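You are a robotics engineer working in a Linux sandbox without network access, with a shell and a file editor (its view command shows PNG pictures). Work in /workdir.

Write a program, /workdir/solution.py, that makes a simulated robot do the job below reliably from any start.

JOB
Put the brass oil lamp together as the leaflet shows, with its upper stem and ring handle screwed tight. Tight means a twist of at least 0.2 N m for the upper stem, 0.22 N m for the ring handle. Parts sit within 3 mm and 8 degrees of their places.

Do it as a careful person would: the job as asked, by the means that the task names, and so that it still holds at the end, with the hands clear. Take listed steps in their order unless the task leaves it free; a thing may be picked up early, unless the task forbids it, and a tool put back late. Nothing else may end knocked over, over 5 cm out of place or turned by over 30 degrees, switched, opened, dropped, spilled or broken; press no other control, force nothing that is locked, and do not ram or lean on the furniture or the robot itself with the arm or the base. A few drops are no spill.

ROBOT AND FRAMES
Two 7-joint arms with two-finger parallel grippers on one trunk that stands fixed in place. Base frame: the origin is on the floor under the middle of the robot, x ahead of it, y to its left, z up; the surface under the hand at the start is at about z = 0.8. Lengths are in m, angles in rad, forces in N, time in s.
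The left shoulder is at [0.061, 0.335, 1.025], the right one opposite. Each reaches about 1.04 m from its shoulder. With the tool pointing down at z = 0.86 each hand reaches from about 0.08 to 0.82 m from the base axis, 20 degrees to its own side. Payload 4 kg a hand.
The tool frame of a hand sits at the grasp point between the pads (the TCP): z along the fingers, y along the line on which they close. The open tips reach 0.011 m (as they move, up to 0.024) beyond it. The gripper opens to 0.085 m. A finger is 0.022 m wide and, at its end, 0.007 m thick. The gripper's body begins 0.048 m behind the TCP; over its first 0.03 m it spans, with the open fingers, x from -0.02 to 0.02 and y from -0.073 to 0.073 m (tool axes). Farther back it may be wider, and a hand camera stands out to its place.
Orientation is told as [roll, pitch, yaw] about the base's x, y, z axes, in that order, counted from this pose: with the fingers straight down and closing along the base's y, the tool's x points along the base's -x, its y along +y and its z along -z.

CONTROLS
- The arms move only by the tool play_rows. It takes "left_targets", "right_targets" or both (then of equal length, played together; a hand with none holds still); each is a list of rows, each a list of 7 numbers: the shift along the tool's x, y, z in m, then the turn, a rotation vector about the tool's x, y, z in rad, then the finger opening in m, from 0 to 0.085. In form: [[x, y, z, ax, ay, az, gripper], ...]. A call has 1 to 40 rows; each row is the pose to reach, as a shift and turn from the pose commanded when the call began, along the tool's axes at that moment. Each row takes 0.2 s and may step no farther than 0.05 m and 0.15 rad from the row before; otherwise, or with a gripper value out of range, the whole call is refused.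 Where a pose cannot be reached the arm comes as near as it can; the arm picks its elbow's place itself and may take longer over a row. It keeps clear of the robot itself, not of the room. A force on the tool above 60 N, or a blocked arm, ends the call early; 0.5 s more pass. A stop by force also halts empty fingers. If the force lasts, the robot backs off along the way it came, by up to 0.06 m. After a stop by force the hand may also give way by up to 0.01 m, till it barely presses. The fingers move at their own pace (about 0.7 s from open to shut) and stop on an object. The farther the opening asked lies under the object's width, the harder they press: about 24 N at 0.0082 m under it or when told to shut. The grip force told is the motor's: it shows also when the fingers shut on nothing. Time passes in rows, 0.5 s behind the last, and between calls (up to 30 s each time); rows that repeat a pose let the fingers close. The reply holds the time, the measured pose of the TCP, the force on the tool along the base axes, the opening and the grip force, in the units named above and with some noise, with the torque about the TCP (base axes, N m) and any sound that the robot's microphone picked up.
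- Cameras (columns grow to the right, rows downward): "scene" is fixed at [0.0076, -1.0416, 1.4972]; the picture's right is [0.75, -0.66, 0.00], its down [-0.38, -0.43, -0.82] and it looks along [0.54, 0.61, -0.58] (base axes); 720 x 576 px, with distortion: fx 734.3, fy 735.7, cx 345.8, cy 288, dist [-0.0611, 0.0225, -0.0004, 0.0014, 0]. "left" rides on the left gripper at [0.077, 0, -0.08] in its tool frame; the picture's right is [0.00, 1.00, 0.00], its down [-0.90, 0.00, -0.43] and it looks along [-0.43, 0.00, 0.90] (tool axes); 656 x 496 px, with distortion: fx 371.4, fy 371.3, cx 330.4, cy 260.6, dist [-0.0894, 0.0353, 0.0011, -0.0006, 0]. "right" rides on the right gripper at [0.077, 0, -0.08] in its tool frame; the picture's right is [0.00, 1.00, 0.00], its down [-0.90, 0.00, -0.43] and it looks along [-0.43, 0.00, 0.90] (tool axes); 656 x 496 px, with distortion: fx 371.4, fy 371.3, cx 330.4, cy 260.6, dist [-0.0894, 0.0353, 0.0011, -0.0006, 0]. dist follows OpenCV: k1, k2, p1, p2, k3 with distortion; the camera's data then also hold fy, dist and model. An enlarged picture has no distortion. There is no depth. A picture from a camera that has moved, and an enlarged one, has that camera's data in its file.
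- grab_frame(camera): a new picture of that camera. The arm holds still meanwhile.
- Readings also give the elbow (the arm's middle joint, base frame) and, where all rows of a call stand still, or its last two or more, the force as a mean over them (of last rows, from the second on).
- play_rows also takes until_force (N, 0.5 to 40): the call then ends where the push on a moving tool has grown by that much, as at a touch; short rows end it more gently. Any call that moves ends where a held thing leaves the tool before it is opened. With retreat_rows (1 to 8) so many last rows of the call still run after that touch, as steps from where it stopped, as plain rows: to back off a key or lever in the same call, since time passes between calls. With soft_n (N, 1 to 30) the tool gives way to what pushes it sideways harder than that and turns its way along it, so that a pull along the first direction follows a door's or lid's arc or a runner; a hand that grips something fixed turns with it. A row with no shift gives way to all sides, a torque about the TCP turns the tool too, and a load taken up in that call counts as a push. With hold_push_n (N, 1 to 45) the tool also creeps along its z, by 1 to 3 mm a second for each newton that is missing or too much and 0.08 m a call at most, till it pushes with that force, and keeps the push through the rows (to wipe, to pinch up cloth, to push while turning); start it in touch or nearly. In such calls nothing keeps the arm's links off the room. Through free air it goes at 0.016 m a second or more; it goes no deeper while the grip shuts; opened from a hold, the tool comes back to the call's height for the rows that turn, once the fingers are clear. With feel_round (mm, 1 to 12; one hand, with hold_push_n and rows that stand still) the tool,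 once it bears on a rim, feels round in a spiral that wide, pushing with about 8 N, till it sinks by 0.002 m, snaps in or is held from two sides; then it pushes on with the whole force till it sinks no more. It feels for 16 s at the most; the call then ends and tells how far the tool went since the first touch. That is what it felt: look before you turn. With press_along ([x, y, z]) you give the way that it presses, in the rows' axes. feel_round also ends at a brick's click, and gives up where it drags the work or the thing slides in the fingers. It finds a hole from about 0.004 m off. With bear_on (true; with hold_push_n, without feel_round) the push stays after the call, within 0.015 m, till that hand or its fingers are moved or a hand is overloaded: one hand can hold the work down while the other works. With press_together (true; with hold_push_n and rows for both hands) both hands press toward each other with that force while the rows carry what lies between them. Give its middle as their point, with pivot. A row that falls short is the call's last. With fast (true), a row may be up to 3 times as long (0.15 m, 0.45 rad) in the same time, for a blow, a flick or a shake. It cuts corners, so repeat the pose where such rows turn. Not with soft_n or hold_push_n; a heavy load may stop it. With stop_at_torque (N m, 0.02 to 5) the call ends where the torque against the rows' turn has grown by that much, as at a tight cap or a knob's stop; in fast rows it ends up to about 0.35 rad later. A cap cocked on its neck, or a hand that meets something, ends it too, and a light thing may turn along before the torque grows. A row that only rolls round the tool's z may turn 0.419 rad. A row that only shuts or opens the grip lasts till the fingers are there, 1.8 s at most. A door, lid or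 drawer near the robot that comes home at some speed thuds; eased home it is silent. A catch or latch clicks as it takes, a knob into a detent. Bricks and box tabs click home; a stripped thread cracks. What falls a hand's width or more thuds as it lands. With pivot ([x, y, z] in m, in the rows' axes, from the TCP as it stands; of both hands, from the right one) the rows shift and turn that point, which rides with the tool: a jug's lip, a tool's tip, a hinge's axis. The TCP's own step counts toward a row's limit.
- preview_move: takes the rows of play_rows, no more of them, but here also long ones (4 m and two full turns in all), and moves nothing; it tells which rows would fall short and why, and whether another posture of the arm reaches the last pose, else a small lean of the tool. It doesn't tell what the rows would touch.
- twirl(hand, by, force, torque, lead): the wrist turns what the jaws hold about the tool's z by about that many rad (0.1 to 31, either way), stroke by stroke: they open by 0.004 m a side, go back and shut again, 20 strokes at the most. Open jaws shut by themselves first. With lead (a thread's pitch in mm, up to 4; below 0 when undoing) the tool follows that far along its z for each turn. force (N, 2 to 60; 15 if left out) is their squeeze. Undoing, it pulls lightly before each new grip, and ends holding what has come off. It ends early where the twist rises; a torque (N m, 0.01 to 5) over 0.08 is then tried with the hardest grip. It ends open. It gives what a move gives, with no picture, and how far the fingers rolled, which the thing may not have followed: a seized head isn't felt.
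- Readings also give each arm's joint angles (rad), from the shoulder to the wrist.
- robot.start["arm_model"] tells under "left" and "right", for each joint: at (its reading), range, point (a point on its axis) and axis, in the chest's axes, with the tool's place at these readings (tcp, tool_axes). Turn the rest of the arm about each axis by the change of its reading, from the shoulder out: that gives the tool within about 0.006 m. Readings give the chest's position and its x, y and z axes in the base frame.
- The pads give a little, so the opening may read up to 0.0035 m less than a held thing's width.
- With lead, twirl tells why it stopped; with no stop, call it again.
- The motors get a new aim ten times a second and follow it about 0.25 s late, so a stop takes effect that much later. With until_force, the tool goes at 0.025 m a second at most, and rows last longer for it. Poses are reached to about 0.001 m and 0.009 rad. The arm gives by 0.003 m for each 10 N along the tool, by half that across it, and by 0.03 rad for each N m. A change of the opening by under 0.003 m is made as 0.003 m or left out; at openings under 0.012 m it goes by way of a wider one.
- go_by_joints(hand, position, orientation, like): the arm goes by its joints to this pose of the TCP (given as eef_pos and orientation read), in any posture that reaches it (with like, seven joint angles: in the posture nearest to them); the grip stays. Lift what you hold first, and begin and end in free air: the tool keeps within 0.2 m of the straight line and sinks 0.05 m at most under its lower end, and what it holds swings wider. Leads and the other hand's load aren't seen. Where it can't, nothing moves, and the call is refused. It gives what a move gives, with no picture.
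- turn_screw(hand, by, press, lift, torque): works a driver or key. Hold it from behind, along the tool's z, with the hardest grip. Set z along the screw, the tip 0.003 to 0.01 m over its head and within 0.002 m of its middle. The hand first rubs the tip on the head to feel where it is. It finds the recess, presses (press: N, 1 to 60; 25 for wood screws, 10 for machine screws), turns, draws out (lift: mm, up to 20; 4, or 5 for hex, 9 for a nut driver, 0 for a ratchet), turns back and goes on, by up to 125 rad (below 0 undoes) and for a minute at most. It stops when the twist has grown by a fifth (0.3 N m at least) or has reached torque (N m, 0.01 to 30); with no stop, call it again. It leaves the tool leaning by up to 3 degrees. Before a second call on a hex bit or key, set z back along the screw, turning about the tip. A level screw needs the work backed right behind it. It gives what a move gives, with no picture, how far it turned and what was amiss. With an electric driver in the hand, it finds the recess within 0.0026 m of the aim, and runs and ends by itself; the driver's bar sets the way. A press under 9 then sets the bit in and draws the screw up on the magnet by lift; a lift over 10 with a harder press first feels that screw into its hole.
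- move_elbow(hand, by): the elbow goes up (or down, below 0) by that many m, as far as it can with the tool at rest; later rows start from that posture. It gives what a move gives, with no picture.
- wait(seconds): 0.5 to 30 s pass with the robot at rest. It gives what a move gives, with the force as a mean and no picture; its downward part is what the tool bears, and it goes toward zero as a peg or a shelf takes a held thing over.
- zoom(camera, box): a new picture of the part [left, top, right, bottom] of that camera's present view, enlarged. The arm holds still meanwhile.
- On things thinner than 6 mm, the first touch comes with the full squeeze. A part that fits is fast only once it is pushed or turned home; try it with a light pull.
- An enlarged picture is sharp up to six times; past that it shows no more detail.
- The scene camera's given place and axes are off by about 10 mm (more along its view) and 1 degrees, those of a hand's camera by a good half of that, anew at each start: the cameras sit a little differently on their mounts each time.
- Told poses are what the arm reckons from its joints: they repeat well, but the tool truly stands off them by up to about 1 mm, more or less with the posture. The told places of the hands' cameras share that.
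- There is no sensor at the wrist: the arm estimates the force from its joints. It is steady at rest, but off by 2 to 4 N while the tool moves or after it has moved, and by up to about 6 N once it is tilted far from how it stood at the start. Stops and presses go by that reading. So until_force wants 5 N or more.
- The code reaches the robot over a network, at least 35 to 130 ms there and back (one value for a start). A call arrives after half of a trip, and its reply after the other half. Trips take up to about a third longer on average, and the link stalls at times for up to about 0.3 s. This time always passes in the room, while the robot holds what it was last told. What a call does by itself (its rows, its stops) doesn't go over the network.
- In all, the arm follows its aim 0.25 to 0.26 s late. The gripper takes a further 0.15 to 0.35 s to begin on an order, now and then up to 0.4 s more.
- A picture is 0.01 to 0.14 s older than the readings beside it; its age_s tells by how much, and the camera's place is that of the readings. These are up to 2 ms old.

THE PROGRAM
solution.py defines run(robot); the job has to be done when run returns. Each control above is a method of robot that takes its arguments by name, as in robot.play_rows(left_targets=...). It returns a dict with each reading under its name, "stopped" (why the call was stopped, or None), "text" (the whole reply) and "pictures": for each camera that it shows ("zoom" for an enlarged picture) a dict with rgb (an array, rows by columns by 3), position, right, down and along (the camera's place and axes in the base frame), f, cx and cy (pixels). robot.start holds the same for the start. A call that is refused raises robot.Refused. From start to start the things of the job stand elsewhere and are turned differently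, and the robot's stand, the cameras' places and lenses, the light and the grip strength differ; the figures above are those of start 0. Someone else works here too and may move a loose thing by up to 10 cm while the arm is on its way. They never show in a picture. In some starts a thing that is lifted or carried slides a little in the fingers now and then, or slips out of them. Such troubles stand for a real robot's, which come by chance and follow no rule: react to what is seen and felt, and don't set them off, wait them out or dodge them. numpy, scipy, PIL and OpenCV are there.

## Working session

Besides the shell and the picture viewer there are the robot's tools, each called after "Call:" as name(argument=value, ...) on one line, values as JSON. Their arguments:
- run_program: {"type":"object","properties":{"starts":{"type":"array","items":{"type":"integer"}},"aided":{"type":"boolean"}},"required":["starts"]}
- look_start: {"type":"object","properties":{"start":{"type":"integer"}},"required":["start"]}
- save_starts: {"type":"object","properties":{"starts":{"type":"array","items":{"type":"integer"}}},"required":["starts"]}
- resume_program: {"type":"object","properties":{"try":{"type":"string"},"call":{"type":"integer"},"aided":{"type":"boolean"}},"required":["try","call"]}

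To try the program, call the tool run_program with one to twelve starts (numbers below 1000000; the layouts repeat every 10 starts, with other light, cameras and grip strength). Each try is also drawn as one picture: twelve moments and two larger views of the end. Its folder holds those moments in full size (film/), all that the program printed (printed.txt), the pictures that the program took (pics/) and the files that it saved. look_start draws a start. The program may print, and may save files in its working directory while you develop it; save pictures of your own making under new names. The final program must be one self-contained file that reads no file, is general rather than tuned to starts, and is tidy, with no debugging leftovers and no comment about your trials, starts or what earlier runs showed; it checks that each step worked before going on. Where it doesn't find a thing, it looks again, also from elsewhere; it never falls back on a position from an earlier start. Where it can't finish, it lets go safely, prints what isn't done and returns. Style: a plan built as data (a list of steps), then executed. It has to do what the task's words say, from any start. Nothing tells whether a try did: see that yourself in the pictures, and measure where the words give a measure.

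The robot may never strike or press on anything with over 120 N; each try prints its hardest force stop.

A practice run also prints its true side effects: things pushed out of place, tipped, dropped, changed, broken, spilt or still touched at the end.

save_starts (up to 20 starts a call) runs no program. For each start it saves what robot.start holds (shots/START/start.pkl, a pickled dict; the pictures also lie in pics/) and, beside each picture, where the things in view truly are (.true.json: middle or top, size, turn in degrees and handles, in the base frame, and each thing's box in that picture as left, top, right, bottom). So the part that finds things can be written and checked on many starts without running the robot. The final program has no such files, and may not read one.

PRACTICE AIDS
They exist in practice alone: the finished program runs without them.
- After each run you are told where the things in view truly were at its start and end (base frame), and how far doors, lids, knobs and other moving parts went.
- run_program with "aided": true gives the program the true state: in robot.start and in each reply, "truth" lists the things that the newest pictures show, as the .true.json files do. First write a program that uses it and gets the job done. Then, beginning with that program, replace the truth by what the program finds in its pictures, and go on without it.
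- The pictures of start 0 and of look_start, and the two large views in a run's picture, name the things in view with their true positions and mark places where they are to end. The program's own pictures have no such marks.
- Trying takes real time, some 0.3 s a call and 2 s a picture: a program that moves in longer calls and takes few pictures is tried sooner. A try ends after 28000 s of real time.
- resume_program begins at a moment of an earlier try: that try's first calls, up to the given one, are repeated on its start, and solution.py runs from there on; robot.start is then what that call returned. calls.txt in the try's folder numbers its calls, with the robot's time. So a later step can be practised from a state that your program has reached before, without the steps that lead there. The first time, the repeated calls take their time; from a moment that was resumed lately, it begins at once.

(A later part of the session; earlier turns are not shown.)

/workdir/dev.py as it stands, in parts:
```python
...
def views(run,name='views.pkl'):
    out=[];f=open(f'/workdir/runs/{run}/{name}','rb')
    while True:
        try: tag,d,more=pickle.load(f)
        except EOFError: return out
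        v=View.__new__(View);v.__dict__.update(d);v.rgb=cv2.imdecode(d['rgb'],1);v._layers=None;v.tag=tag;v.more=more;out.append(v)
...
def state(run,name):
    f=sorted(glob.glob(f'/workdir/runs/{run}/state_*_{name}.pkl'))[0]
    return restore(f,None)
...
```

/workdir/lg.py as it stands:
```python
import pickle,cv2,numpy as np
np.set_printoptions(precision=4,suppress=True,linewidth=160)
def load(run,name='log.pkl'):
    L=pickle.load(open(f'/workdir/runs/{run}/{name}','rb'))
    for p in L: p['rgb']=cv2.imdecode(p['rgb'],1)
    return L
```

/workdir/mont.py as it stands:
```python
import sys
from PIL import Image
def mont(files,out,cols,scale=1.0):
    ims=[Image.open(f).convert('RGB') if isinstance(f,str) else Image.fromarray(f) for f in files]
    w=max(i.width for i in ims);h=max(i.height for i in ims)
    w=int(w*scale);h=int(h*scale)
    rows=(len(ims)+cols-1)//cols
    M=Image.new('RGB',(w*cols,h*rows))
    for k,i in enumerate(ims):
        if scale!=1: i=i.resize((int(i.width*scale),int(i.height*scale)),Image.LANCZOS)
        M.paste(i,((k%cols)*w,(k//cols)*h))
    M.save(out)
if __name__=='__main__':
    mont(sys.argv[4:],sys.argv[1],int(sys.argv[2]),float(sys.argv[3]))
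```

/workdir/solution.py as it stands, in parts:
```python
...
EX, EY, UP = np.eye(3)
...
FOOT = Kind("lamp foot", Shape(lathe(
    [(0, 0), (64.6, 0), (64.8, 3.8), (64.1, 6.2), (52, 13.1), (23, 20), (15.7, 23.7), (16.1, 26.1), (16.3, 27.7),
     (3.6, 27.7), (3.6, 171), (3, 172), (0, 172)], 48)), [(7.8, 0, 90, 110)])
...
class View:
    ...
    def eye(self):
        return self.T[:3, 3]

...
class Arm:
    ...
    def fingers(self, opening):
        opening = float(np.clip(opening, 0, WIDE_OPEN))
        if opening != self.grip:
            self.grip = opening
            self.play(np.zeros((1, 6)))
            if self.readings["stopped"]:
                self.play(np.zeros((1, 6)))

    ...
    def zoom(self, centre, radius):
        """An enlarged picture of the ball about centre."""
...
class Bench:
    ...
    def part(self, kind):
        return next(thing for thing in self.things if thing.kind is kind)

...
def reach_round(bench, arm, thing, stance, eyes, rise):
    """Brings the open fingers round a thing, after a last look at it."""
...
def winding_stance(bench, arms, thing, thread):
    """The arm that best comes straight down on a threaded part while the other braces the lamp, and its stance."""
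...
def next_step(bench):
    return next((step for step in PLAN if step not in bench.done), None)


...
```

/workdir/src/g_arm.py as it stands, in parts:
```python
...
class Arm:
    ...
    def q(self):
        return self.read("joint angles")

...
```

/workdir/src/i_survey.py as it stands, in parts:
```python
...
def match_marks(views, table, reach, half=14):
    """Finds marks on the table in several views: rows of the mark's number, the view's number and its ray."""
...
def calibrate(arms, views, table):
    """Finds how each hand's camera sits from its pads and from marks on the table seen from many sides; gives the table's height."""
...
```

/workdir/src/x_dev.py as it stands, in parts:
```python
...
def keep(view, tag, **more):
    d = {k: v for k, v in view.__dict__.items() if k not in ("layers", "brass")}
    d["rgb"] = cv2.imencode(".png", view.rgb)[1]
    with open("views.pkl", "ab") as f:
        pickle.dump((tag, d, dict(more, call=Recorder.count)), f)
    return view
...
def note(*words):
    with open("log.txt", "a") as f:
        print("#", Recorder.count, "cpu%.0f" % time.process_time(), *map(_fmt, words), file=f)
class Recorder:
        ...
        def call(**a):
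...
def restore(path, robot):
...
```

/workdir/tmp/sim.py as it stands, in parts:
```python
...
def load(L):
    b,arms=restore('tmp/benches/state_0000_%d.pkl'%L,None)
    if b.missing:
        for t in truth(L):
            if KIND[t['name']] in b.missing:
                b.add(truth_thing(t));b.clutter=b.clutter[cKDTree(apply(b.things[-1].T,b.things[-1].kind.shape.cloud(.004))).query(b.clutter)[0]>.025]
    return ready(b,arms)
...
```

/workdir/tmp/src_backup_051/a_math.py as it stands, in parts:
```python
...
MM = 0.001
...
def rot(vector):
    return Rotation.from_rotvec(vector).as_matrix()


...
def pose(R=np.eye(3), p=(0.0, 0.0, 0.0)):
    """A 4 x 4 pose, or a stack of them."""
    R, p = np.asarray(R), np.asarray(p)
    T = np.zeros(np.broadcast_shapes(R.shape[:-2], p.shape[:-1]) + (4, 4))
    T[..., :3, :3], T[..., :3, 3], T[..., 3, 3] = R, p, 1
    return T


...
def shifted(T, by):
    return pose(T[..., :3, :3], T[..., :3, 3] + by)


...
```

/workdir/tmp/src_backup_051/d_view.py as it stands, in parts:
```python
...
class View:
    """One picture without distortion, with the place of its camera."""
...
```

```bash
cd /workdir; cat > tmp/t86.py <<'EOF'
from dev import *
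import dev
from scipy.optimize import least_squares
np.set_printoptions(precision=2)
def first_views(run,n=32):
    out=[];f=open(f'/workdir/runs/{run}/views.pkl','rb')
    for _ in range(n):
        tag,d,more=pickle.load(f)
        v=View.__new__(View);v.__dict__.update(d);v.rgb=cv2.imdecode(d['rgb'],1);out.append(v)
    return out
dev.note=lambda *w:0
for run in sys.argv[1:]:
    b,arms=state(run,'survey')[:2]
    V=first_views(run)[::2]
    for a in arms.values(): a.gain=np.ones(3,np.float32)
    t=calibrate(arms,V,0.8)
    rows=match_marks(V,t,5); mark,k=np.unique(rows[:,0],return_inverse=True)[1],rows[:,1].astype(int)
    T0=np.array([v.T for v in V]); hand=np.array([v.hand=='right' for v in V]).astype(int)
    def res(p,mode):
        ray=rows[:,2:].copy(); T=T0.copy(); pri=[]
        m=p[:12].reshape(2,6); T=T@pose(rot(m[hand,:3]*1e-3),m[hand,3:]*1e-3); T=shifted(T,np.c_[hand*p[12],hand*p[13],hand*p[14]]*1e-3); pri=[p[:15]/3]; q=p[15:]
        if mode=='lens':
            l=q[:4].reshape(2,2)[hand[k]]*1e-3; ray[:,:2]*=1+l[:,:1]+l[:,1:]*(ray[:,:2]**2).sum(1)[:,None]; pri.append(q/30)
        if mode=='yaw':
            c=np.array([0.6,0,0.8]); G=pose(rot(q[:6].reshape(2,3)[hand]*1e-3)); T=pose(p=c)@G@pose(p=-c)@T; pri.append(q/10)
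        if mode=='each':
            e=q.reshape(-1,6)*1e-3; T=T@pose(rot(e[:,:3]),e[:,3:]); pri.append(q/2)
        T=T[k]; r=(T[:,:3,:3]@ray[...,None])[...,0]; at=T[:,:2,3]+r[:,:2]*((t-T[:,2,3])/r[:,2])[:,None]
        d=(at-np.stack([(np.bincount(mark,at[:,i])/np.bincount(mark))[mark] for i in (0,1)],1))/MM
        return np.concatenate([d.ravel(),*pri])
    s=run
    for mode,n in (('none',0),('lens',4),('yaw',6),('each',6*len(V))):
        r=least_squares(res,np.zeros(15+n),args=(mode,),loss='cauchy',f_scale=0.4,max_nfev=30)
        d=r.fun[:2*len(rows)].reshape(-1,2)
        s+=f' | {mode} {np.median(np.linalg.norm(d,axis=1)):.2f} '+(str(r.x[15:]) if n<7 else str(r.x[15:].reshape(-1,6).std(0)))
    print(s)
EOF
python3 -m tmp.t86 051_start92 051_start96 051_start97 050_start82 049_start77
```

```text
051_start92 | none 0.41 [] | lens 0.39 [ 5.87 -0.95  1.5   1.11] | yaw 0.38 [-0.36 -3.64  0.72  0.04 -2.2  -0.44] | each 0.28 [0.25 0.62 0.29 0.25 0.13 0.16]
051_start96 | none 0.84 [] | lens 0.81 [14.3   2.82  1.66 -0.12] | yaw 0.81 [-0.16  1.7  -0.85  2.43  0.01  0.74] | each 0.35 [0.63 1.31 0.57 0.34 0.33 0.33]
051_start97 | none 0.61 [] | lens 0.60 [-0.49 -1.37 -3.58  1.8 ] | yaw 0.59 [-1.55 -1.39 -0.41 -2.26  2.04  0.37] | each 0.25 [0.59 0.66 0.32 0.44 0.27 0.38]
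050_start82 | none 0.73 [] | lens 0.71 [-4.04  1.83  5.98  1.74] | yaw 0.70 [ 0.11  0.44  1.08 -1.37  2.66 -1.17] | each 0.35 [1.05 1.11 0.65 0.33 0.26 0.33]
049_start77 | none 0.75 [] | lens 0.76 [-15.72   7.1   -0.65   0.3 ] | yaw 0.77 [-4.35  3.64  0.61 -0.76  0.6   0.7 ] | each 0.28 [0.93 1.78 0.94 0.32 0.29 0.46]
```

```bash
cd /workdir; cat raw.sh lg.sh; for s in 93 95; do echo == $s; ./lg.sh 051_start$s | awk '/CHECKPOINT s9/{p=1} p{print} /SETBACK screw/{if(p)exit}' | cut -c1-170; done; grep -n "heard" runs/051_start*/log.txt | cut -c1-150
```

```text
#!/bin/bash
# raw.sh RUN [first last]: the calls of a run, short
awk -v a=${2:-0} -v b=${3:-99999} '{n=($1=="#")?$2:(($1+0>0)?$1:n)} n>=a && n<=b' /workdir/runs/$1/log.txt | grep -v "zoom\|rated" | sed 's/play_rows //; s/  */ /g; s/stopped in row \([0-9]*\).*/STOP\1/; s/ cpu[0-9]*//; s/{.stop_at_torque.: /{/; s/-0\. /0. /g; s/\[ *0. 0. 0. 0. 0. 0. /[g/' | cut -c1-${W:-150}
#!/bin/bash
# lg.sh RUN [pattern to drop]: the notes of a run
grep -E '^#|TEXT|^R' /workdir/runs/$1/log.txt | grep -v "rated\|check wick\|brassiness${2:+\|$2}" | sed 's/ cpu[0-9]*//; s/  */ /g' | cut -c1-${W:-190}
== 93
# 388 CHECKPOINT s9
# 388 plan upper stem 24 1 right 0.83 w26 | tilt 28 az -12 camz -0.40 open 44 c 0.37 | tilt 40 az 60 camz 0.64 open 44 c 0.25
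# 393 pick upper stem right [0.61] [188.] [-0.84 -0.48 -0. ] 0.13
# 396 gripped 25.90 26.20 25.9
# 404 line up [ 0.24 0.38 -0. ] [-0.74 -0.97 -0.15] (0.93 0.73 0.69 0.76)
# 404 sight upper stem [0.66 0.73] [-0.1 -0.23 -0.51] [-0.36 -0.6 -0.39] lamp [0.5 0.91] [22. 30.] [-0.03 -0.24 0.14] -0.00
# 406 over [-0.6 0.77 -0.42]
# 407 entry False [-0.2 -0.63 -6.72]
# 408 slide False [-0.3 -0.63 0.28]
# 413 slid [ 0.13 -0.16 -0. ]
# 413 check lamp foot [ nan 0.71] [ 0. 91.] [0.09 0.02 0.03] [ 0. -0. 0.]
# 413 check oil font [0.59 0.58] [482. 344.] [-0.14 -0.09 -0.17] [ 0. 0. -0.02]
# 413 check upper stem [0.8 0.62] [293. 188.] [-0.16 0.21 -0.58] [-0.24 0.15 -0.12]
# 413 CHECKPOINT s10
# 413 screw left 0.47 [ 0.45 0.9 -0.72 0.59 0.55 1.76 -0.05] brace 1.08
# 413 screw right 0.21 [ 0.35 0.71 -0.42 0.89 0.27 1.59 0.11] brace 1.09
# 420 pick upper stem right [0.71 0.79] [241. 219.] [-0.07 0.99 -0.63] -0.00
# 422 steady (1.09 [ 0. -0.97 -0.26] -0.97 0.04)
# 426 pick oil font left [0.48] [501.] [-1. 0.95 0.37] 0.08
# 429 braced 18.00 25.6 [1.4 0.5 0. ]
# 432 wring 3.14 0.25 False 2.76 twist -0.07 [559.06 -39.12] 3.74 wound 0.44 26.90 18.0
 TEXT heard: thud
# 437 wring 3.14 0.25 False 2.83 twist -0.09 [559.11 -39.12] 4.14 wound 0.89 26.40 17.6
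# 442 wring 3.14 0.25 False 3.13 twist 0.00 [559.01 -38.87] 3.44 wound 1.39 26.40 17.1
# 447 wring 3.14 0.25 False 3.13 twist 0.04 [559.06 -38.87] 2.04 wound 1.89 26.40 16.8
# 452 wring 3.14 0.25 False 3.14 twist 0.02 [559.11 -38.57] 2.24 wound 2.39 25.20 15.9
# 457 wring 3.14 0.25 False 3.14 twist 0.02 [559.11 -39.07] 1.04 wound 2.89 25.20 16.8
# 462 wring 3.14 0.25 False 3.13 twist 0.00 [559.06 -38.82] 1.14 wound 3.38 25.70 17.6
# 467 wring 3.14 0.25 False 3.13 twist -0.11 [559.01 -38.87] 0.44 wound 3.88 25.20 18.0
# 472 wring 3.14 0.25 True 0.52 twist -0.21 [559.01 -38.87] -0.46 wound 3.97 25.70 17.8
# 475 wring 0.60 0.25 True 0.06 twist -0.12 [559.01 -38.87] -0.56 wound 3.98 25.20 25.8
# 478 wring 0.60 0.42 True 0.37 twist 0.00 [559.01 -38.87] -0.66 wound 4.03 25.20 26.1
# 483 slid [-0.57 -0.1 -0. ]
# 483 check lamp foot [ nan 0.95] [ 0. 147.] [-0.66 0.16 -0. ] [ 0. 0. -0.]
# 483 check oil font [0.56 0.49] [502. 447.] [ 1.25 -0.25 -0.12] [ 0. 0. -0.11]
# 483 check upper stem [0.82 0.62] [148. 238.] [ 0.38 -0.13 -0.03] [-0.13 0.25 -0.32]
# 501 slid [0.63 0.55 0. ]
# 501 check oil font [0.55 0.64 0.38] [298. 204. 154.] [0.02 0.07 0.43] [ 0. -0. 0.17]
# 501 slid [-0.48 0.28 -0. ]
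# 501 check oil font [0.68 0.65 0.38] [288. 131. 157.] [ 0.05 -0.03 -0.25] [-0. -0. -0.18]
# 501 SETBACK screw the upper stem not in its seat: wick holder, wick holder
== 95
# 403 CHECKPOINT s9
# 403 plan upper stem 24 1 right 1.89 w8 | tilt 17 az -27 camz -0.14 open 26 c 0.64 | tilt 85 az 75 camz 1.00 open 26 c 0.19
# 409 pick upper stem right [0.71] [271.] [-0.16 0.06 -0.03] 0.32
# 412 gripped 8.10 7.60 19.9
# 420 line up [ 0.18 -0.29 -0. ] [ 0.06 -0.83 -0.2 ] (0.00 0.84 0.48 0.70)
# 420 sight upper stem [0.66 0.77] [-0.24 -0.38 0.49] [ 0.3 -0.04 0.36] lamp [ nan 0.91] [ 0. 36.] [ 0.08 0.2 -0.15] 0.00
# 422 over [ 0.28 0.05 -0.46]
# 423 entry False [-0.32 1.25 -7.06]
# 428 slid [ 0.04 -0.25 0. ]
# 428 check lamp foot [nan nan] [0. 0.] [0. 0. 0.] [0. 0. 0.]
# 428 check oil font [0.56 0.49] [486. 91.] [ 0.14 -0.17 0.05] [-0. 0. 0.3]
# 428 check upper stem [0.75 0.63] [293. 272.] [-0.46 1.16 -0.06] [-0.25 -0.14 -0.18]
# 428 CHECKPOINT s10
# 428 screw left 0.17 [ 0.23 0.65 -0.45 1. 0.27 1.54 -0.34] brace 0.90
# 428 screw right 1.62 [ 0.56 0.82 -0.36 0.82 0.26 1.54 -0.03] brace 1.13
# 438 pick upper stem left [0.73 0.7 ] [234. 203.] [0.24 0.88 0.34] -0.00
# 440 steady (1.08 [0.17 0.99 0. ] 1.00 0.04)
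# 447 pick oil font right [0.55] [383.] [0.21 1.67 0.04] -0.21
# 450 braced 17.70 19.5 [-1. -1.4 -1.3]
 TEXT heard: thud, thud
# 453 wring 3.14 0.25 False 3.00 twist 0.06 [564.01 93.88] 4.63 wound 0.48 25.50 18.0
# 458 wring 3.14 0.25 True 0.24 twist 0.04 [564.01 93.88] 3.53 wound 0.52 25.50 4.7
# 463 wring 3.14 0.25 False 3.13 twist -0.08 [563.91 94.13] 4.03 wound 1.01 25.50 4.3
# 466 wring 3.14 0.25 False 3.08 twist -0.01 [564.01 94.08] 4.83 wound 1.51 25.50 4.0
# 471 wring 3.14 0.25 False 2.39 twist 0.01 [564.01 94.08] 3.03 wound 1.88 25.50 3.7
# 476 wring 3.14 0.25 False 3.07 twist 0.06 [564.46 94.58] 3.53 wound 2.37 25.50 4.0
# 481 wring 3.14 0.25 False 3.13 twist 0.07 [564.96 94.63] 2.43 wound 2.87 25.50 3.5
# 486 wring 3.14 0.25 False 3.13 twist -0.05 [564.91 94.78] 1.43 wound 3.37 25.50 3.9
# 491 wring 3.14 0.25 False 3.14 twist 0.07 [564.76 94.63] 1.83 wound 3.87 25.50 3.6
# 496 wring 3.14 0.25 False 3.14 twist 0.12 [565.71 95.43] 0.83 wound 4.37 26.70 19.8
# 499 wring 0.60 0.25 False 0.60 twist 0.24 [565.71 95.43] 0.03 wound 4.46 26.10 19.6
# 504 wring 3.14 0.25 False 2.58 twist 0.23 [566.71 95.53] 0.43 wound 4.87 26.70 19.7
# 507 wring 0.60 0.25 True 0.06 twist -0.08 [566.71 95.53] 0.63 wound 4.88 26.70 19.8
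# 510 wring 0.60 0.42 True 0.51 twist 0.07 [566.71 95.53] 1.13 wound 4.96 25.50 19.7
# 515 slid [-0.26 1.02 -0. ]
# 515 check lamp foot [0.94 0.68] [149. 63.] [ 0.51 0.6 -0.28] [ 0. -0. -0.]
# 515 check oil font [0.6 0.55] [450. 380.] [-0.93 -1.15 0.61] [-0. 0. 0.62]
# 515 check upper stem [0.6 0.62] [238. 250.] [-0.51 -0.01 0.34] [0.52 0.13 0.45]
# 535 slid [-0.24 -0.72 0. ]
# 535 check oil font [0.53 0.59 0.39] [296. 276. 159.] [-0. 0.04 0.29] [0. 0. 0.5]
# 535 slid [-0.09 0.21 -0. ]
# 535 check oil font [0.67 0.75 0.42] [283. 105. 194.] [-0. -0.03 0.02] [-0. -0. -0.32]
# 535 SETBACK screw the upper stem not in its seat: wick holder, wick holder
runs/051_start91/log.txt:307:    TEXT heard: thud
runs/051_start93/log.txt:615:    TEXT heard: thud
runs/051_start94/log.txt:938:    TEXT heard: thud
runs/051_start95/log.txt:633:    TEXT heard: thud, thud
runs/051_start96/log.txt:1030:    TEXT heard: thud
runs/051_start97/log.txt:323:    TEXT heard: thud
runs/051_start97/log.txt:1816:    TEXT heard: thud
runs/051_start98/log.txt:1190:    TEXT heard: thud
runs/051_start98/log.txt:1642:    TEXT heard: thud, thud
runs/051_start99/log.txt:767:    TEXT heard: thud, thud
runs/051_start99/log.txt:1433:    TEXT heard: thud
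runs/051_start99/log.txt:1435:    TEXT heard: thud, thud, thud
```

```bash
cd /workdir; W=170 ./raw.sh 051_start93 426 438; echo; W=170 ./raw.sh 051_start95 447 460; echo; n=$(sed -n 767p runs/051_start99/log.txt); sed -n 745,775p runs/051_start99/log.txt | grep -v "zoom\|rated" | sed 's/play_rows //; s/  */ /g' | cut -c1-190
```

```text
# 426 pick oil font left [0.48] [501.] [-1. 0.95 0.37] 0.08
427 t731 l n1 [-0.14 -0.61 -0.84 0.07 -0.11 0.48 39. ] -> [585.9 72.4 945.6] F [ 1.2 -0.4 0.3] M [ 0.1 0.04 -0.3 ] gap 39.1/0 
428 t734 l n9 [-0.27 0.37 44.46 0.16 -0.06 -0.2 39. ] {'until_force': 12} -> [586.9 30. 934.1] F [ 0.7 0.3 -0.2] M [-0.12 0.11 -0.15] gap 39.1/0 
429 t735 l n1 [g0.] -> [587.2 30.1 934.9] F [1.4 0.5 0. ] M [-0.07 0.03 -0.23] gap 18.0/26 
# 429 braced 18.00 25.6 [1.4 0.5 0. ]
430 t736 r n1 [g23.] -> [558.9 -39.1 997.3] F [ 1.2 -1.7 -0.5] M [ 0.02 -0.22 -0.06] gap 26.9/18 
431 t741 r n7 [ 0. 0. 0. 0. 0. 158.4 23. ] {0.25} -> [558.8 -39.6 996.7] F [-0.5 -4. -0.8] M [ 0.03 -0.3 0.05] gap 26.9/18 
432 t743 r n1 [g44.] -> [558.5 -38. 996.8] F [-0.1 -1.1 -0.9] M [ 0.2 -0.02 0.12] gap 44.4/0 
# 432 wring 3.14 0.25 False 2.76 twist -0.07 [559.06 -39.12] 3.74 wound 0.44 26.90 18.0
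433 t746 r n8 [ 0. 0. 0. 0. 0. -180.01 44. ] -> [558.6 -38.5 996.7] F [-0.9 -0.7 -0.9] M [ 0.08 -0.16 0.02] gap 44.4/0 
434 t747 r n1 [-0.68 0.57 -0.7 0. 0. 0. 44. ] -> [559.5 -39.4 997.6] F [-0.8 -1.5 -1.7] M [ 0.17 -0.18 0.03] gap 44.4/0 
435 t748 r n1 [g23.] -> [558.8 -39.1 997.6] F [-1.4 -1. -0.7] M [ 0.04 -0.29 0.01] gap 26.4/18 
436 t752 r n8 [ 0. 0. 0. 0. 0. 161.78 23. ] {0.25} -> [559. -39.6 997.1] F [ 0.2 -1.9 -1.5] M [-0.03 -0.21 -0.18] gap 26.4/18 
 TEXT heard: thud
437 t753 r n1 [g44.] -> [558.9 -39.3 997.7] F [-1.4 -0.4 -1.7] M [ 0.09 -0.21 -0.09] gap 43.9/0 
# 437 wring 3.14 0.25 False 2.83 twist -0.09 [559.11 -39.12] 4.14 wound 0.89 26.40 17.6
438 t756 r n8 [ 0. 0. 0. 0. 0. -180.01 44. ] -> [559.3 -39.3 997.8] F [-1. -0.4 -1.1] M [-0.01 -0.13 0.09] gap 43.9/0 

# 447 pick oil font right [0.55] [383.] [0.21 1.67 0.04] -0.21
448 t766 r n1 [ 0.65 -0.16 2.69 -0.37 0.15 -0.06 39. ] -> [524. -17.8 929.7] F [-0.2 -1. -1.6] M [ 0.37 -0.28 0.45] gap 39.1/0 
449 t768 r n9 [-0.29 0.57 44.67 -0.03 0.21 -0.06 39. ] {'until_force': 12} -> [532.6 26.2 928.6] F [-1.2 -1.2 -0.9] M [ 0.27 -0.37 0.37] gap 39.1/0 
450 t769 r n1 [g0.] -> [532.5 26.1 928.9] F [-1. -1.4 -1.3] M [ 0.25 -0.37 0.4 ] gap 17.7/20 
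# 450 braced 17.70 19.5 [-1. -1.4 -1.3]
451 t771 l n1 [g23.] -> [563.5 93.9 997.9] F [-1.6 1. 2.8] M [-0.25 -0.47 0.01] gap 25.5/19 
452 t775 l n8 [ 0. 0. 0. 0. 0. 171.58 23. ] {0.25} -> [563.7 93.9 997.4] F [2.3 1.4 1.5] M [-0.08 -0.17 -0.12] gap 25.5/18 
 TEXT heard: thud, thud
453 t776 l n1 [g44.] -> [563.3 93.5 997.7] F [-1.6 1.3 2.6] M [-0.23 -0.24 -0.18] gap 43.5/0 
# 453 wring 3.14 0.25 False 3.00 twist 0.06 [564.01 93.88] 4.63 wound 0.48 25.50 18.0
454 t779 l n8 [ 0. 0. 0. 0. 0. -180.01 44. ] -> [563. 92.9 998. ] F [-1.8 0.5 1.2] M [-0.02 -0.46 -0.14] gap 44.1/0 
455 t780 l n1 [ 0.49 -1.07 0.82 0. 0. 0. 44. ] -> [563.9 94.9 996. ] F [-1.5 0.7 1.8] M [-0.11 -0.38 -0.2 ] gap 44.1/0 
456 t785 l n1 [g23.] -> [563.7 94.2 997.1] F [-2.2 -1. 3.1] M [-0.34 -0.47 -0.29] gap 25.5/5 
457 t786 l n7 [ 0. 0. 0. 0. 0. 141.61 23. ] {0.25} -> [563. 94.4 996.3] F [-1. -1.2 0.4] M [-0.16 -0.17 -0.06] gap 25.5/5 STOP2
458 t787 l n1 [g44.] -> [563. 94.4 996.3] F [-1.5 0.2 1.7] M [-0.09 -0.4 -0.1 ] gap 44.4/0 
# 458 wring 3.14 0.25 True 0.24 twist 0.04 [564.01 93.88] 3.53 wound 0.52 25.50 4.7
459 t791 l n8 [ 0. 0. 0. 0. 0. -180.01 44. ] -> [563.3 94.2 996.3] F [-2.2 1.2 0.8] M [-0.23 -0.46 -0.02] gap 44.4/0 
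460 t792 l n1 [-0.38 -0.18 -0.83 0. 0. 0. 44. ] -> [563.3 94.4 997.1] F [-3. 1.1 1.1] M [-0.24 -0.55 -0.08] gap 44.4/0 

# 544 cpu169 pick upper stem right [0.83] [272.] [-0.12 -0. 0.07] -0.10
545 t1034 r n1 [-0.05 0. -0.62 -0.1 0.08 0.12 44.2 ] -> [ 550.7 -121.9 888. ] F [-0.7 0.3 -1. ] M [-0.18 -0.04 0.26] gap 44.9/0 
546 t1037 r n9 [ 0.05 0.08 44.48 -0.1 0.08 0.12 44.2 ] {'until_force': 12} -> [ 541.9 -131.1 845.8] F [-1.9 1.1 -0.6] M [-0.23 -0.05 0.31] gap 44.9/0 
547 t1039 r n1 [0. 0. 0. 0. 0. 0. 0.] -> [ 541.6 -130.8 845.9] F [-2.3 1.5 0.5] M [-0.22 0. 0.31] gap 25.7/24 
# 547 cpu169 gripped 25.70 26.20 23.8
548 t1040 r n5 [-10.38 0.16 -32.98 0. 0. 0. 0. ] -> [ 541.7 -131.4 880.6] F [-1.2 0.5 -1.3] M [-0.16 -0.08 0.15] gap 25.7/24 
549 t1042 r n2 [-12.02 0.19 -38.15 0.01 -0.01 -0.05 0. ] -> [ 541.5 -131.7 920.7] F [-1. -0.8 -2.1] M [-0.05 -0.09 0.07] gap 25.7/24 
550 t1048 go_by_joints r {'position': [0.562, 0.052, 1.2]} -> [ 561.8 52.5 1199.8] F [-0.4 3.6 -2.1] M [-0.16 0.08 0.27] gap 25.7/24 
551 t1050 r n7 [-190.7 1.04 50.38 -0.2 -0.12 -0.23 0. ] -> [ 562.6 51.9 1002.9] F [ 0.3 4.1 -1.3] M [-0.18 -0.03 0.5 ] gap 25.7/23 
552 t1051 r n1 [-0.18 -0.72 0.61 0.34 -0.11 -0.06 0. ] -> [ 562.1 52. 1002.3] F [ 0.1 4. -2.2] M [-0.11 0.03 0.48] gap 25.7/24 
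553 t1052 r n4 [16.2 16.82 59.59 0. 0. 0. 0. ] -> [ 562.2 116.4 1002.9] F [ 0.1 4.1 -2.8] M [-0.09 -0.11 0.48] gap 25.7/24 
# 555 cpu169 line up [ 0.21 -0.56 0. ] [-0.05 0.46 0.11] (0.93 0.00 0.58 0.67)
# 555 cpu169 poor sight [0.81 0.66] [nan nan]
# 555 cpu170 sight upper stem [0.81 0.66] [ 1.33 -0.24 1.45] [0.42 0.83 0.63] lamp [nan nan] [0. 0.] [0. 0. 0.] 0.00
556 t1055 r n7 [-21.84 -17.01 -60.53 -0.63 -0.6 -0.46 0. ] -> [563.2 49.6 997.8] F [-1.2 5.7 -0.7] M [-0.48 0.03 0.44] gap 25.7/24 
557 t1056 r n4 [-5.72 -0.48 2.2 -0.22 -0.16 0.07 0. ] -> [561.3 50.4 991.7] F [-0.9 5. -1.4] M [-0.28 -0.09 0.54] gap 25.7/24 
# 557 cpu170 over [-1.36 0.35 0.01]
558 t1060 r n13 [-11.76 1.08 2.61 0.34 -0.04 -0.08 0. ] {'until_force': 6} -> [562.4 51.4 981. ] F [-1.3 6.9 0.5] M [-0.27 -0.05 0.6 ] gap 25.7/24 
# 558 cpu170 entry False [-0.26 1.35 -6.69]
559 t1061 r n2 [-1.64 -0.11 -0.96 0.07 0.19 0.07 0. ] {'until_force': 10} -> [562.5 51.4 980.9] F [-2.3 7. 2.9] M [-0.16 -0.01 0.5 ] gap 25.7/24 
 TEXT heard: thud, thud
# 559 cpu170 slide False [-0.16 1.35 0.21]
561 t1062 r n1 [ 0. 0. 0. 0. 0. 0. 44.2] -> [562.5 51.3 980.9] F [-0.1 4.2 -0.7] M [-0.22 -0.02 0.51] gap 44.9/0 
562 t1064 r n4 [ -0.53 0.21 -45. 0. 0. 0. 44.2 ] -> [574.7 6.5 990. ] F [-1.7 4.3 -0.5] M [-0.14 0.05 0.31] gap 44.9/0 
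# 564 cpu170 slid [-0.11 0.21 0. ]
# 564 cpu170 shoved oil font [-0.12 -0.02 0.72] 4.86
```

```bash
cd /workdir; ls runs | grep -E '^04[0-7]'; ls runs/041*/; ls runs/041*/pics | wc -l; grep -v rated runs/041*/log.txt | sed 's/play_rows //; s/  */ /g' | cut -c1-150 | grep -n -B22 -A4 heard | head -70; cat xb.sh; cat tmp/xlib.py | head -60
```

```text
040_start51
041_start51
042_start51
043_start51
044_start51
045_start51
046_start51
047_start51
calls.txt
film.png
log.txt
printed.txt
solution.py
0
#!/bin/bash
cd /workdir; cat src/[a-w]_*.py src/x_dev.py tmp/xlib.py $1 > solution.py; python3 -m py_compile solution.py
class Thud(Exception): pass
def look(robot, tag="", camera="left", box=(196, 125, 465, 328)):
    r = robot.zoom(camera=camera, box=list(box))
    T = r["truth"]
    short = lambda t: "%s %.0f%s" % (t["name"].split()[-1][:4], t["yaw"], "/%d" % t["tilt"] if t["tilt"] else "")
    note("TRUE", tag, *[short(t) for t in T if t["name"].split()[-1] in ("foot", "baluster", "pan", "bead", "font", "lid", "stem", "holder") or (t["name"].split()[-1] in ("bar", "handle", "collar") and t["centre"][2] > 0.95)],
         "z", [round(t["centre"][2] * 1000) for t in T if t["name"] in ("wick holder", "upper stem")], "real %.0f" % (time.time() - look.t))
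    look.t = time.time()
look.t = time.time()
def play(robot, R, grip, hand="right", **k):
    r = robot.play_rows(**{hand + "_targets": np.c_[R, np.full(len(R), grip)].tolist()}, **k)
    if "thud" in r["text"]:
        look(robot, "thud"); raise Thud
    return r
def rows(robot, by, step, grip, lead=0.0, **k):
    a = np.linspace(0, by, 1 + int(np.ceil(abs(by) / step)))[1:] if by else np.zeros(1)
    return play(robot, np.outer(a, (0, 0, lead / (2 * np.pi), 0, 0, 1)), grip, **k)
def move(robot, d, grip, n=4, **k):
    return play(robot, np.outer(np.arange(1, n + 1) / n, np.r_[np.array(d) * MM, 0, 0, 0]), grip, **k)
def yaws(robot):
    T = robot.zoom(camera="left", box=[196, 125, 465, 328])["truth"]
    return [(round(t["yaw"]), round(t["centre"][2] * 1000)) for t in T if t["name"].split()[-1] in ("font", "lid", "holder", "bead")]
def kicked(robot, first, tag):
    now = yaws(robot)
    if len(now) != len(first) or np.abs(np.array(now) - first).max() > 2:
        note("KICK", tag, first, now); return Truels: cannot access 'runs/041*/pics': No such file or directory
```

```bash
cd /workdir; df -h . | tail -1; cat > tmp/y0.py <<'EOF'
def begin(robot, path):
    robot = Recorder(robot)
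    bench, arms = restore(path, robot)
    step = next_step(bench)
    thing, thread = bench.part(step.kind), step.thread
    arm, stance = winding_stance(bench, arms, thing, thread)
    reach_round(bench, arm, thing, stance, [arm, arm.other], 2 * MM)
    return robot, bench, arm, thing, thread, step
def watch(bench, eye, tag, radius=0.11):
    v = keep(eye.zoom(bench.part(FOOT).T[:3, 3] + 0.1 * UP, radius), "watch")
    T = [t for t in eye.readings["truth"] if t["name"].split()[-1] in ("foot", "baluster", "pan", "bead", "font", "lid", "stem", "holder")]
    note("TRUE", tag, "t%.1f" % eye.readings["time"], *["%s %.0f%s z%.0f" % (t["name"].split()[-1][:3], t["yaw"], "/%d" % t["tilt"] if t["tilt"] else "", t["centre"][2] * 1000) for t in T])
    return sum(t["name"] == "wick holder" and abs(t["centre"][2] - 0.946) < 0.006 for t in T)
EOF
cat > tmp/y1.py <<'EOF'
def run(robot):
    robot, bench, arm, thing, thread, step = begin(robot, glob.glob("/workdir/runs/051_start95/state_0428_*")[0])
    n = watch(bench, arm.other, "before")
    for k in range(10):
        arm.fingers(0.023)
        for j in range(7):
            if watch(bench, arm.other, "shut%d" % k) < n: return
        arm.fingers(0.044)
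        arm.call("wait", seconds=3)
EOF
./build.sh tmp/y0.py >/dev/null; cat src/[a-w]_*.py src/x_dev.py tmp/y0.py tmp/y1.py > solution.py; python3 -m py_compile solution.py
```

```text
/dev/vda        252G   14G   69G  17% /
```

Call:
resume_program(try="051_start95", call=428, aided=true)

```text
start 95: the program ran to its end; ended at 835 s after 113 calls; force stops 0; side effects: none; picture: runs/053_start95/film.png
truly, at the start (base frame, m): lamp foot middle [0.645, 0.08, 0.886], turned -89.0 degrees; baluster middle [0.497, 0.307, 0.833], turned -112.0 degrees; drip pan middle [0.675, 0.39, 0.822], turned -90.0 degrees; brass bead middle [0.493, 0.247, 0.823], turned 118.0 degrees; oil font middle [0.66, 0.26, 0.834], turned -45.0 degrees; wick holder middle [0.52, 0.42, 0.822], turned -90.0 degrees; wick holder middle [0.52, 0.37, 0.822], turned -90.0 degrees; wick holder middle [0.503, 0.46, 0.818], turned -167.0 degrees; wick holder middle [0.57, 0.37, 0.822], turned -90.0 degrees; font lid middle [0.652, -0.049, 0.824], turned -100.0 degrees; shade bar middle [0.6, -0.169, 0.822], turned 81.0 degrees; fluted collar middle [0.562, -0.04, 0.82], turned -2.0 degrees; lamp shade middle [0.7, -0.07, 0.85], turned 0.0 degrees; lamp shade middle [0.7, -0.145, 0.85], turned 0.0 degrees; upper stem middle [0.501, -0.211, 0.826], turned -66.0 degrees; ring handle middle [0.545, -0.21, 0.842], turned -90.0 degrees
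truly, at the end (base frame, m): lamp foot middle [0.564, 0.094, 0.886], turned -104.0 degrees; baluster middle [0.564, 0.094, 0.847], turned -126.0 degrees; drip pan middle [0.564, 0.095, 0.874], turned 108.0 degrees; brass bead middle [0.564, 0.094, 0.891], turned 129.0 degrees; oil font middle [0.564, 0.095, 0.92], turned -51.0 degrees; wick holder middle [0.527, 0.14, 0.946], turned -89.0 degrees; wick holder middle [0.6, 0.05, 0.946], turned 172.0 degrees; wick holder middle [0.606, 0.167, 0.808], turned -52.0 degrees; wick holder middle [0.514, 0.019, 0.808], turned -30.0 degrees; font lid middle [0.564, 0.094, 0.95], turned -98.0 degrees; shade bar middle [0.6, -0.169, 0.822], turned 81.0 degrees; fluted collar middle [0.562, -0.04, 0.82], turned -2.0 degrees; lamp shade middle [0.7, -0.07, 0.85], turned 0.0 degrees; lamp shade middle [0.7, -0.145, 0.85], turned 0.0 degrees; upper stem middle [0.564, 0.094, 1.003], turned -134.0 degrees; ring handle middle [0.545, -0.21, 0.842], turned -90.0 degrees
```

```bash
cd /workdir; ./lg.sh 053_start95 | cut -c1-160 | awk 'NR<8 || NR>45' | tail -40
```

```text
# 428 screw left 0.17 [ 0.23 0.65 -0.45 1. 0.27 1.54 -0.34] brace 0.90
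# 428 screw right 1.62 [ 0.56 0.82 -0.36 0.82 0.26 1.54 -0.03] brace 1.13
# 438 pick upper stem left [0.76 0.74] [236. 197.] [0.8 0.94 1.01] -0.00
# 441 TRUE before t747.7 foo -104 z886 bal -126 z847 pan 108 z874 bea 129 z891 fon -51 z920 hol -89 z946 hol 172 z946 hol -52/90 z808 hol -30/90 z808 lid -98 z9
# 443 TRUE shut0 t749.6 foo -104 z886 bal -126 z847 pan 108 z874 bea 129 z891 fon -51 z920 hol -89 z946 hol 172 z946 hol -52/90 z808 hol -30/90 z808 lid -98 z95
# 444 TRUE shut0 t749.6 foo -104 z886 bal -126 z847 pan 108 z874 bea 129 z891 fon -51 z920 hol -89 z946 hol 172 z946 hol -52/90 z808 hol -30/90 z808 lid -98 z95
# 445 TRUE shut0 t749.6 foo -104 z886 bal -126 z847 pan 108 z874 bea 129 z891 fon -51 z920 hol -89 z946 hol 172 z946 hol -52/90 z808 hol -30/90 z808 lid -98 z95
# 499 TRUE shut5 t796.9 foo -104 z886 bal -126 z847 pan 108 z874 bea 129 z891 fon -51 z920 hol -89 z946 hol 172 z946 hol -52/90 z808 hol -30/90 z808 lid -98 z95
# 503 TRUE shut6 t804.7 foo -104 z886 bal -126 z847 pan 108 z874 bea 129 z891 fon -51 z920 hol -89 z946 hol 172 z946 hol -52/90 z808 hol -30/90 z808 lid -98 z95
# 504 TRUE shut6 t804.7 foo -104 z886 bal -126 z847 pan 108 z874 bea 129 z891 fon -51 z920 hol -89 z946 hol 172 z946 hol -52/90 z808 hol -30/90 z808 lid -98 z95
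# 505 TRUE shut6 t804.7 foo -104 z886 bal -126 z847 pan 108 z874 bea 129 z891 fon -51 z920 hol -89 z946 hol 172 z946 hol -52/90 z808 hol -30/90 z808 lid -98 z95
# 506 TRUE shut6 t804.7 foo -104 z886 bal -126 z847 pan 108 z874 bea 129 z891 fon -51 z920 hol -89 z946 hol 172 z946 hol -52/90 z808 hol -30/90 z808 lid -98 z95
# 507 TRUE shut6 t804.7 foo -104 z886 bal -126 z847 pan 108 z874 bea 129 z891 fon -51 z920 hol -89 z946 hol 172 z946 hol -52/90 z808 hol -30/90 z808 lid -98 z95
# 508 TRUE shut6 t804.7 foo -104 z886 bal -126 z847 pan 108 z874 bea 129 z891 fon -51 z920 hol -89 z946 hol 172 z946 hol -52/90 z808 hol -30/90 z808 lid -98 z95
# 509 TRUE shut6 t804.7 foo -104 z886 bal -126 z847 pan 108 z874 bea 129 z891 fon -51 z920 hol -89 z946 hol 172 z946 hol -52/90 z808 hol -30/90 z808 lid -98 z95
# 513 TRUE shut7 t811.4 foo -104 z886 bal -126 z847 pan 108 z874 bea 129 z891 fon -51 z920 hol -89 z946 hol 172 z946 hol -52/90 z808 hol -30/90 z808 lid -98 z95
# 514 TRUE shut7 t811.4 foo -104 z886 bal -126 z847 pan 108 z874 bea 129 z891 fon -51 z920 hol -89 z946 hol 172 z946 hol -52/90 z808 hol -30/90 z808 lid -98 z95
# 515 TRUE shut7 t811.4 foo -104 z886 bal -126 z847 pan 108 z874 bea 129 z891 fon -51 z920 hol -89 z946 hol 172 z946 hol -52/90 z808 hol -30/90 z808 lid -98 z95
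# 516 TRUE shut7 t811.4 foo -104 z886 bal -126 z847 pan 108 z874 bea 129 z891 fon -51 z920 hol -89 z946 hol 172 z946 hol -52/90 z808 hol -30/90 z808 lid -98 z95
# 517 TRUE shut7 t811.4 foo -104 z886 bal -126 z847 pan 108 z874 bea 129 z891 fon -51 z920 hol -89 z946 hol 172 z946 hol -52/90 z808 hol -30/90 z808 lid -98 z95
# 518 TRUE shut7 t811.4 foo -104 z886 bal -126 z847 pan 108 z874 bea 129 z891 fon -51 z920 hol -89 z946 hol 172 z946 hol -52/90 z808 hol -30/90 z808 lid -98 z95
# 519 TRUE shut7 t811.4 foo -104 z886 bal -126 z847 pan 108 z874 bea 129 z891 fon -51 z920 hol -89 z946 hol 172 z946 hol -52/90 z808 hol -30/90 z808 lid -98 z95
# 523 TRUE shut8 t822.4 foo -104 z886 bal -126 z847 pan 108 z874 bea 129 z891 fon -51 z920 hol -89 z946 hol 172 z946 hol -52/90 z808 hol -30/90 z808 lid -98 z95
# 524 TRUE shut8 t822.4 foo -104 z886 bal -126 z847 pan 108 z874 bea 129 z891 fon -51 z920 hol -89 z946 hol 172 z946 hol -52/90 z808 hol -30/90 z808 lid -98 z95
# 525 TRUE shut8 t822.4 foo -104 z886 bal -126 z847 pan 108 z874 bea 129 z891 fon -51 z920 hol -89 z946 hol 172 z946 hol -52/90 z808 hol -30/90 z808 lid -98 z95
# 526 TRUE shut8 t822.4 foo -104 z886 bal -126 z847 pan 108 z874 bea 129 z891 fon -51 z920 hol -89 z946 hol 172 z946 hol -52/90 z808 hol -30/90 z808 lid -98 z95
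# 527 TRUE shut8 t822.4 foo -104 z886 bal -126 z847 pan 108 z874 bea 129 z891 fon -51 z920 hol -89 z946 hol 172 z946 hol -52/90 z808 hol -30/90 z808 lid -98 z95
# 528 TRUE shut8 t822.4 foo -104 z886 bal -126 z847 pan 108 z874 bea 129 z891 fon -51 z920 hol -89 z946 hol 172 z946 hol -52/90 z808 hol -30/90 z808 lid -98 z95
# 529 TRUE shut8 t822.4 foo -104 z886 bal -126 z847 pan 108 z874 bea 129 z891 fon -51 z920 hol -89 z946 hol 172 z946 hol -52/90 z808 hol -30/90 z808 lid -98 z95
# 533 TRUE shut9 t829.7 foo -104 z886 bal -126 z847 pan 108 z874 bea 129 z891 fon -51 z920 hol -89 z946 hol 172 z946 hol -52/90 z808 hol -30/90 z808 lid -98 z95
# 534 TRUE shut9 t829.7 foo -104 z886 bal -126 z847 pan 108 z874 bea 129 z891 fon -51 z920 hol -89 z946 hol 172 z946 hol -52/90 z808 hol -30/90 z808 lid -98 z95
# 535 TRUE shut9 t829.7 foo -104 z886 bal -126 z847 pan 108 z874 bea 129 z891 fon -51 z920 hol -89 z946 hol 172 z946 hol -52/90 z808 hol -30/90 z808 lid -98 z95
# 536 TRUE shut9 t829.7 foo -104 z886 bal -126 z847 pan 108 z874 bea 129 z891 fon -51 z920 hol -89 z946 hol 172 z946 hol -52/90 z808 hol -30/90 z808 lid -98 z95
# 537 TRUE shut9 t829.7 foo -104 z886 bal -126 z847 pan 108 z874 bea 129 z891 fon -51 z920 hol -89 z946 hol 172 z946 hol -52/90 z808 hol -30/90 z808 lid -98 z95
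# 538 TRUE shut9 t829.7 foo -104 z886 bal -126 z847 pan 108 z874 bea 129 z891 fon -51 z920 hol -89 z946 hol 172 z946 hol -52/90 z808 hol -30/90 z808 lid -98 z95
# 539 TRUE shut9 t829.7 foo -104 z886 bal -126 z847 pan 108 z874 bea 129 z891 fon -51 z920 hol -89 z946 hol 172 z946 hol -52/90 z808 hol -30/90 z808 lid -98 z95
```

```bash
cd /workdir; python3 -m tmp.v 053_start95 close,watch 430 441 3 0.6; grep -c . runs/053_start95/calls.txt; grep -n -i "thud" runs/053_start95/*.txt | head; W=170 ./raw.sh 051_start95 403 428; for r in 051_start93 051_start95 051_start99 050_start87 048_start68 048_start67; do echo $r; grep "check wick" runs/$r/log.txt | awk '{print $2,$7,$8,$9}' | tr -d '[]' | awk '$2<0.35' | head -4; done
```

```text
541
# 403 slid [-0.05 -0.55 0. ]
# 403 check lamp foot [0.89 0.71] [55. 21.] [-0.02 0. -0.18] [0. 0. 0.]
# 403 check oil font [0.54 0.57] [511. 397.] [0.04 0.04 0.38] [ 0. 0. -0.25]
# 403 check wick holder [0.61 0.61] [79. 92.] [-0.44 -0.32 0.28] [-0.84 -0.23 0.76]
# 403 check wick holder [0.48 0.61] [77. 92.] [ 0.02 0.16 -0.53] [-0.21 -0.38 0.15]
# 403 check wick holder [0.65 0.59] [74. 89.] [ 0.36 -0.46 -0.2 ] [ 0.56 -0.5 0.23]
# 403 check wick holder [0.62 0.57] [75. 93.] [-0.26 0.05 -0.09] [ 0.01 -0.38 0.23]
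# 403 check font lid [0.65 0.64] [212. 228.] [ 0.11 -0.43 -0.46] [-0.56 0.18 -0.43]
# 403 CHECKPOINT s9
# 403 plan upper stem 24 1 right 1.89 w8 | tilt 17 az -27 camz -0.14 open 26 c 0.64 | tilt 85 az 75 camz 1.00 open 26 c 0.19
404 t683 r n1 [g25.6] -> [ 547.3 64.4 1015.2] F [-0.7 0.1 -0.5] M [ 0.22 -0.29 0.12] gap 26.1/0 
405 t688 go_by_joints r {'position': [0.644, 0.028, 1.091]} -> [ 644.2 27.3 1091.8] F [ 0.2 1.7 -0.2] M [ 0.03 -0.17 0.13] gap 25.5/0 
406 t692 go_by_joints r {'position': [0.47, -0.213, 0.927]} -> [ 469.5 -212.7 926.7] F [ 1.3 0.9 -0.8] M [0. 0.02 0. ] gap 25.5/0 
407 t693 r n2 [ 5.15 9.81 38.89 0.06 0.04 -0.07 25.6 ] -> [ 470.9 -212.4 886.2] F [1.1 0.8 1.1] M [0. 0.12 0.06] gap 26.1/0 
408 t694 r n1 [ 0.51 -0.31 -0.62 0.08 0.07 0.04 25.6 ] -> [ 470.7 -214.2 886.2] F [1.9 0.5 1.1] M [0.12 0.21 0.03] gap 25.5/0 
# 409 pick upper stem right [0.71] [271.] [-0.16 0.06 -0.03] 0.32
410 t695 r n1 [-0.52 1.01 -0.8 0.03 -0.02 -0.26 25.6 ] -> [ 470.6 -212.4 887.5] F [1.7 0.8 0.3] M [-0.02 0.1 -0.01] gap 25.5/0 
411 t697 r n10 [ 0.63 -0.17 45.7 0.03 -0.02 -0.26 25.6 ] {'until_force': 12} -> [ 481.6 -219.1 843.5] F [0.5 0.9 0.6] M [-0.1 -0.09 0.3 ] gap 25.5/0 
412 t699 r n1 [g0.] -> [ 481.6 -219.2 843.6] F [0.6 0.9 0.7] M [-0.13 -0.09 0.29] gap 8.1/20 
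# 412 gripped 8.10 7.60 19.9
413 t700 r n5 [ -4.77 -9.31 -33.62 0. 0. 0. 0. ] -> [ 481.8 -219.4 878.7] F [-0.3 0.1 -1.3] M [ 0.09 -0.22 -0.04] gap 8.1/20 
414 t701 r n2 [ -5.41 -10.51 -38.22 0.12 0.02 -0.01 0. ] -> [ 481.7 -219. 919. ] F [ 0.1 0.9 -1.1] M [-0.09 -0.14 -0.02] gap 8.1/20 
415 t707 go_by_joints r {'position': [0.752, -0.204, 1.095]} -> [ 752.2 -204.1 1095. ] F [ 1.7 3.8 -0.3] M [-0.08 -0.23 -0.38] gap 8.1/20 
416 t714 go_by_joints r {'position': [0.558, 0.075, 1.043]} -> [ 558. 74.9 1043. ] F [ 0.2 -1.4 -2.9] M [ 0.5 -0.34 0.67] gap 8.1/19 
417 t714 r n1 [ 0.64 0.6 0.1 0.02 -0.08 -0.11 0. ] -> [ 558. 75.1 1044. ] F [ 0.2 -1. -3.3] M [ 0.53 -0.2 0.72] gap 8.1/20 
418 t716 r n3 [ 3.83 11.88 44.27 0. 0. 0. 0. ] -> [ 581.6 114.9 1043.9] F [-1.4 -1.6 -1.7] M [ 0.2 -0.28 0.31] gap 8.1/20 
# 420 line up [ 0.18 -0.29 0. ] [ 0.06 -0.83 -0.2 ] (0.00 0.84 0.48 0.70)
# 420 sight upper stem [0.66 0.77] [-0.24 -0.38 0.49] [ 0.3 -0.04 0.36] lamp [ nan 0.91] [ 0. 36.] [ 0.08 0.2 -0.15] 0.00
421 t718 r n5 [ -8. -11.26 -44.54 -0.4 -0.04 -0.45 0. ] -> [ 559. 74.4 1039.9] F [ 0.9 0.3 -2.3] M [ 0.55 -0.18 0.75] gap 8.1/20 
422 t719 r n4 [-6.12 0.1 0.43 -0.09 0.1 0.13 0. ] -> [ 559.4 74.3 1033.3] F [-1.1 -0.8 -1.5] M [ 0.27 -0.36 0.5 ] gap 8.1/20 
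# 422 over [ 0.28 0.05 -0.46]
423 t722 r n12 [-11.5 -0.35 0.91 0.02 0.17 0.09 0. ] {'until_force': 6} -> [ 558.8 75.5 1022.7] F [-2.2 1.5 -0.3] M [ 0.26 -0.21 0.54] gap 8.1/20 
# 423 entry False [-0.32 1.25 -7.06]
425 t723 r n1 [g25.6] -> [ 558.5 73.9 1021.6] F [ 0.1 -0.9 -0.2] M [ 0.16 -0.15 0.59] gap 25.2/0 
426 t725 r n4 [ -0.02 0.52 -45. 0. 0. 0. 25.6 ] -> [ 547.5 30.7 1025.9] F [ 0.1 -1. 0.1] M [ 0.32 -0.22 0.52] gap 25.2/0 
# 428 slid [ 0.04 -0.25 0. ]
# 428 check lamp foot [nan nan] [0. 0.] [0. 0. 0.] [0. 0. 0.]
# 428 check oil font [0.56 0.49] [486. 91.] [ 0.14 -0.17 0.05] [0. 0. 0.3]
# 428 check wick holder [0.61 0.63] [89. 51.] [-0.59 0.62 0.57] [-0.68 -0.7 -0.33]
# 428 check wick holder [0.53 nan] [81. 0.] [-0.29 0.12 -0.48] [ 0.15 -0.54 -0.26]
# 428 check wick holder [0.67 0.39] [85. 20.] [-0.51 0.57 -0.18] [ 0.15 0.14 -0.34]
# 428 check wick holder [0.61 0.62] [89. 28.] [-0.7 0.52 0.21] [-0.31 -0.36 -0.22]
# 428 check upper stem [0.75 0.63] [293. 272.] [-0.46 1.16 -0.06] [-0.25 -0.14 -0.18]
# 428 CHECKPOINT s10
# 428 screw left 0.17 [ 0.23 0.65 -0.45 1. 0.27 1.54 -0.34] brace 0.90
# 428 screw right 1.62 [ 0.56 0.82 -0.36 0.82 0.26 1.54 -0.03] brace 1.13
051_start93
483 0.02 0.21 62.
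501 0.21 0.16 0.27
051_start95
515 0.19 0.34 75.
535 0.19 0.17 0.28
535 0.19 0.18 0.32
051_start99
564 0.11 0.23 81.
581 0.08 0.24 0.35
581 0.15 0.08 0.28
050_start87
524 0.31 0.28 85.
524 0.14 0.44 87.
549 0.14 0.12 0.33
549 0.17 0.11 0.29
048_start68
494 0.3 nan 35.
513 0.06 0.15 0.23
513 0.05 0.15 0.14
647 0.11 0.04 82.
048_start67
792 0.16 0.18 30.
813 0.12 0.25 0.26
813 0.16 0.12 0.31
813 0.16 0.15 0.39
```

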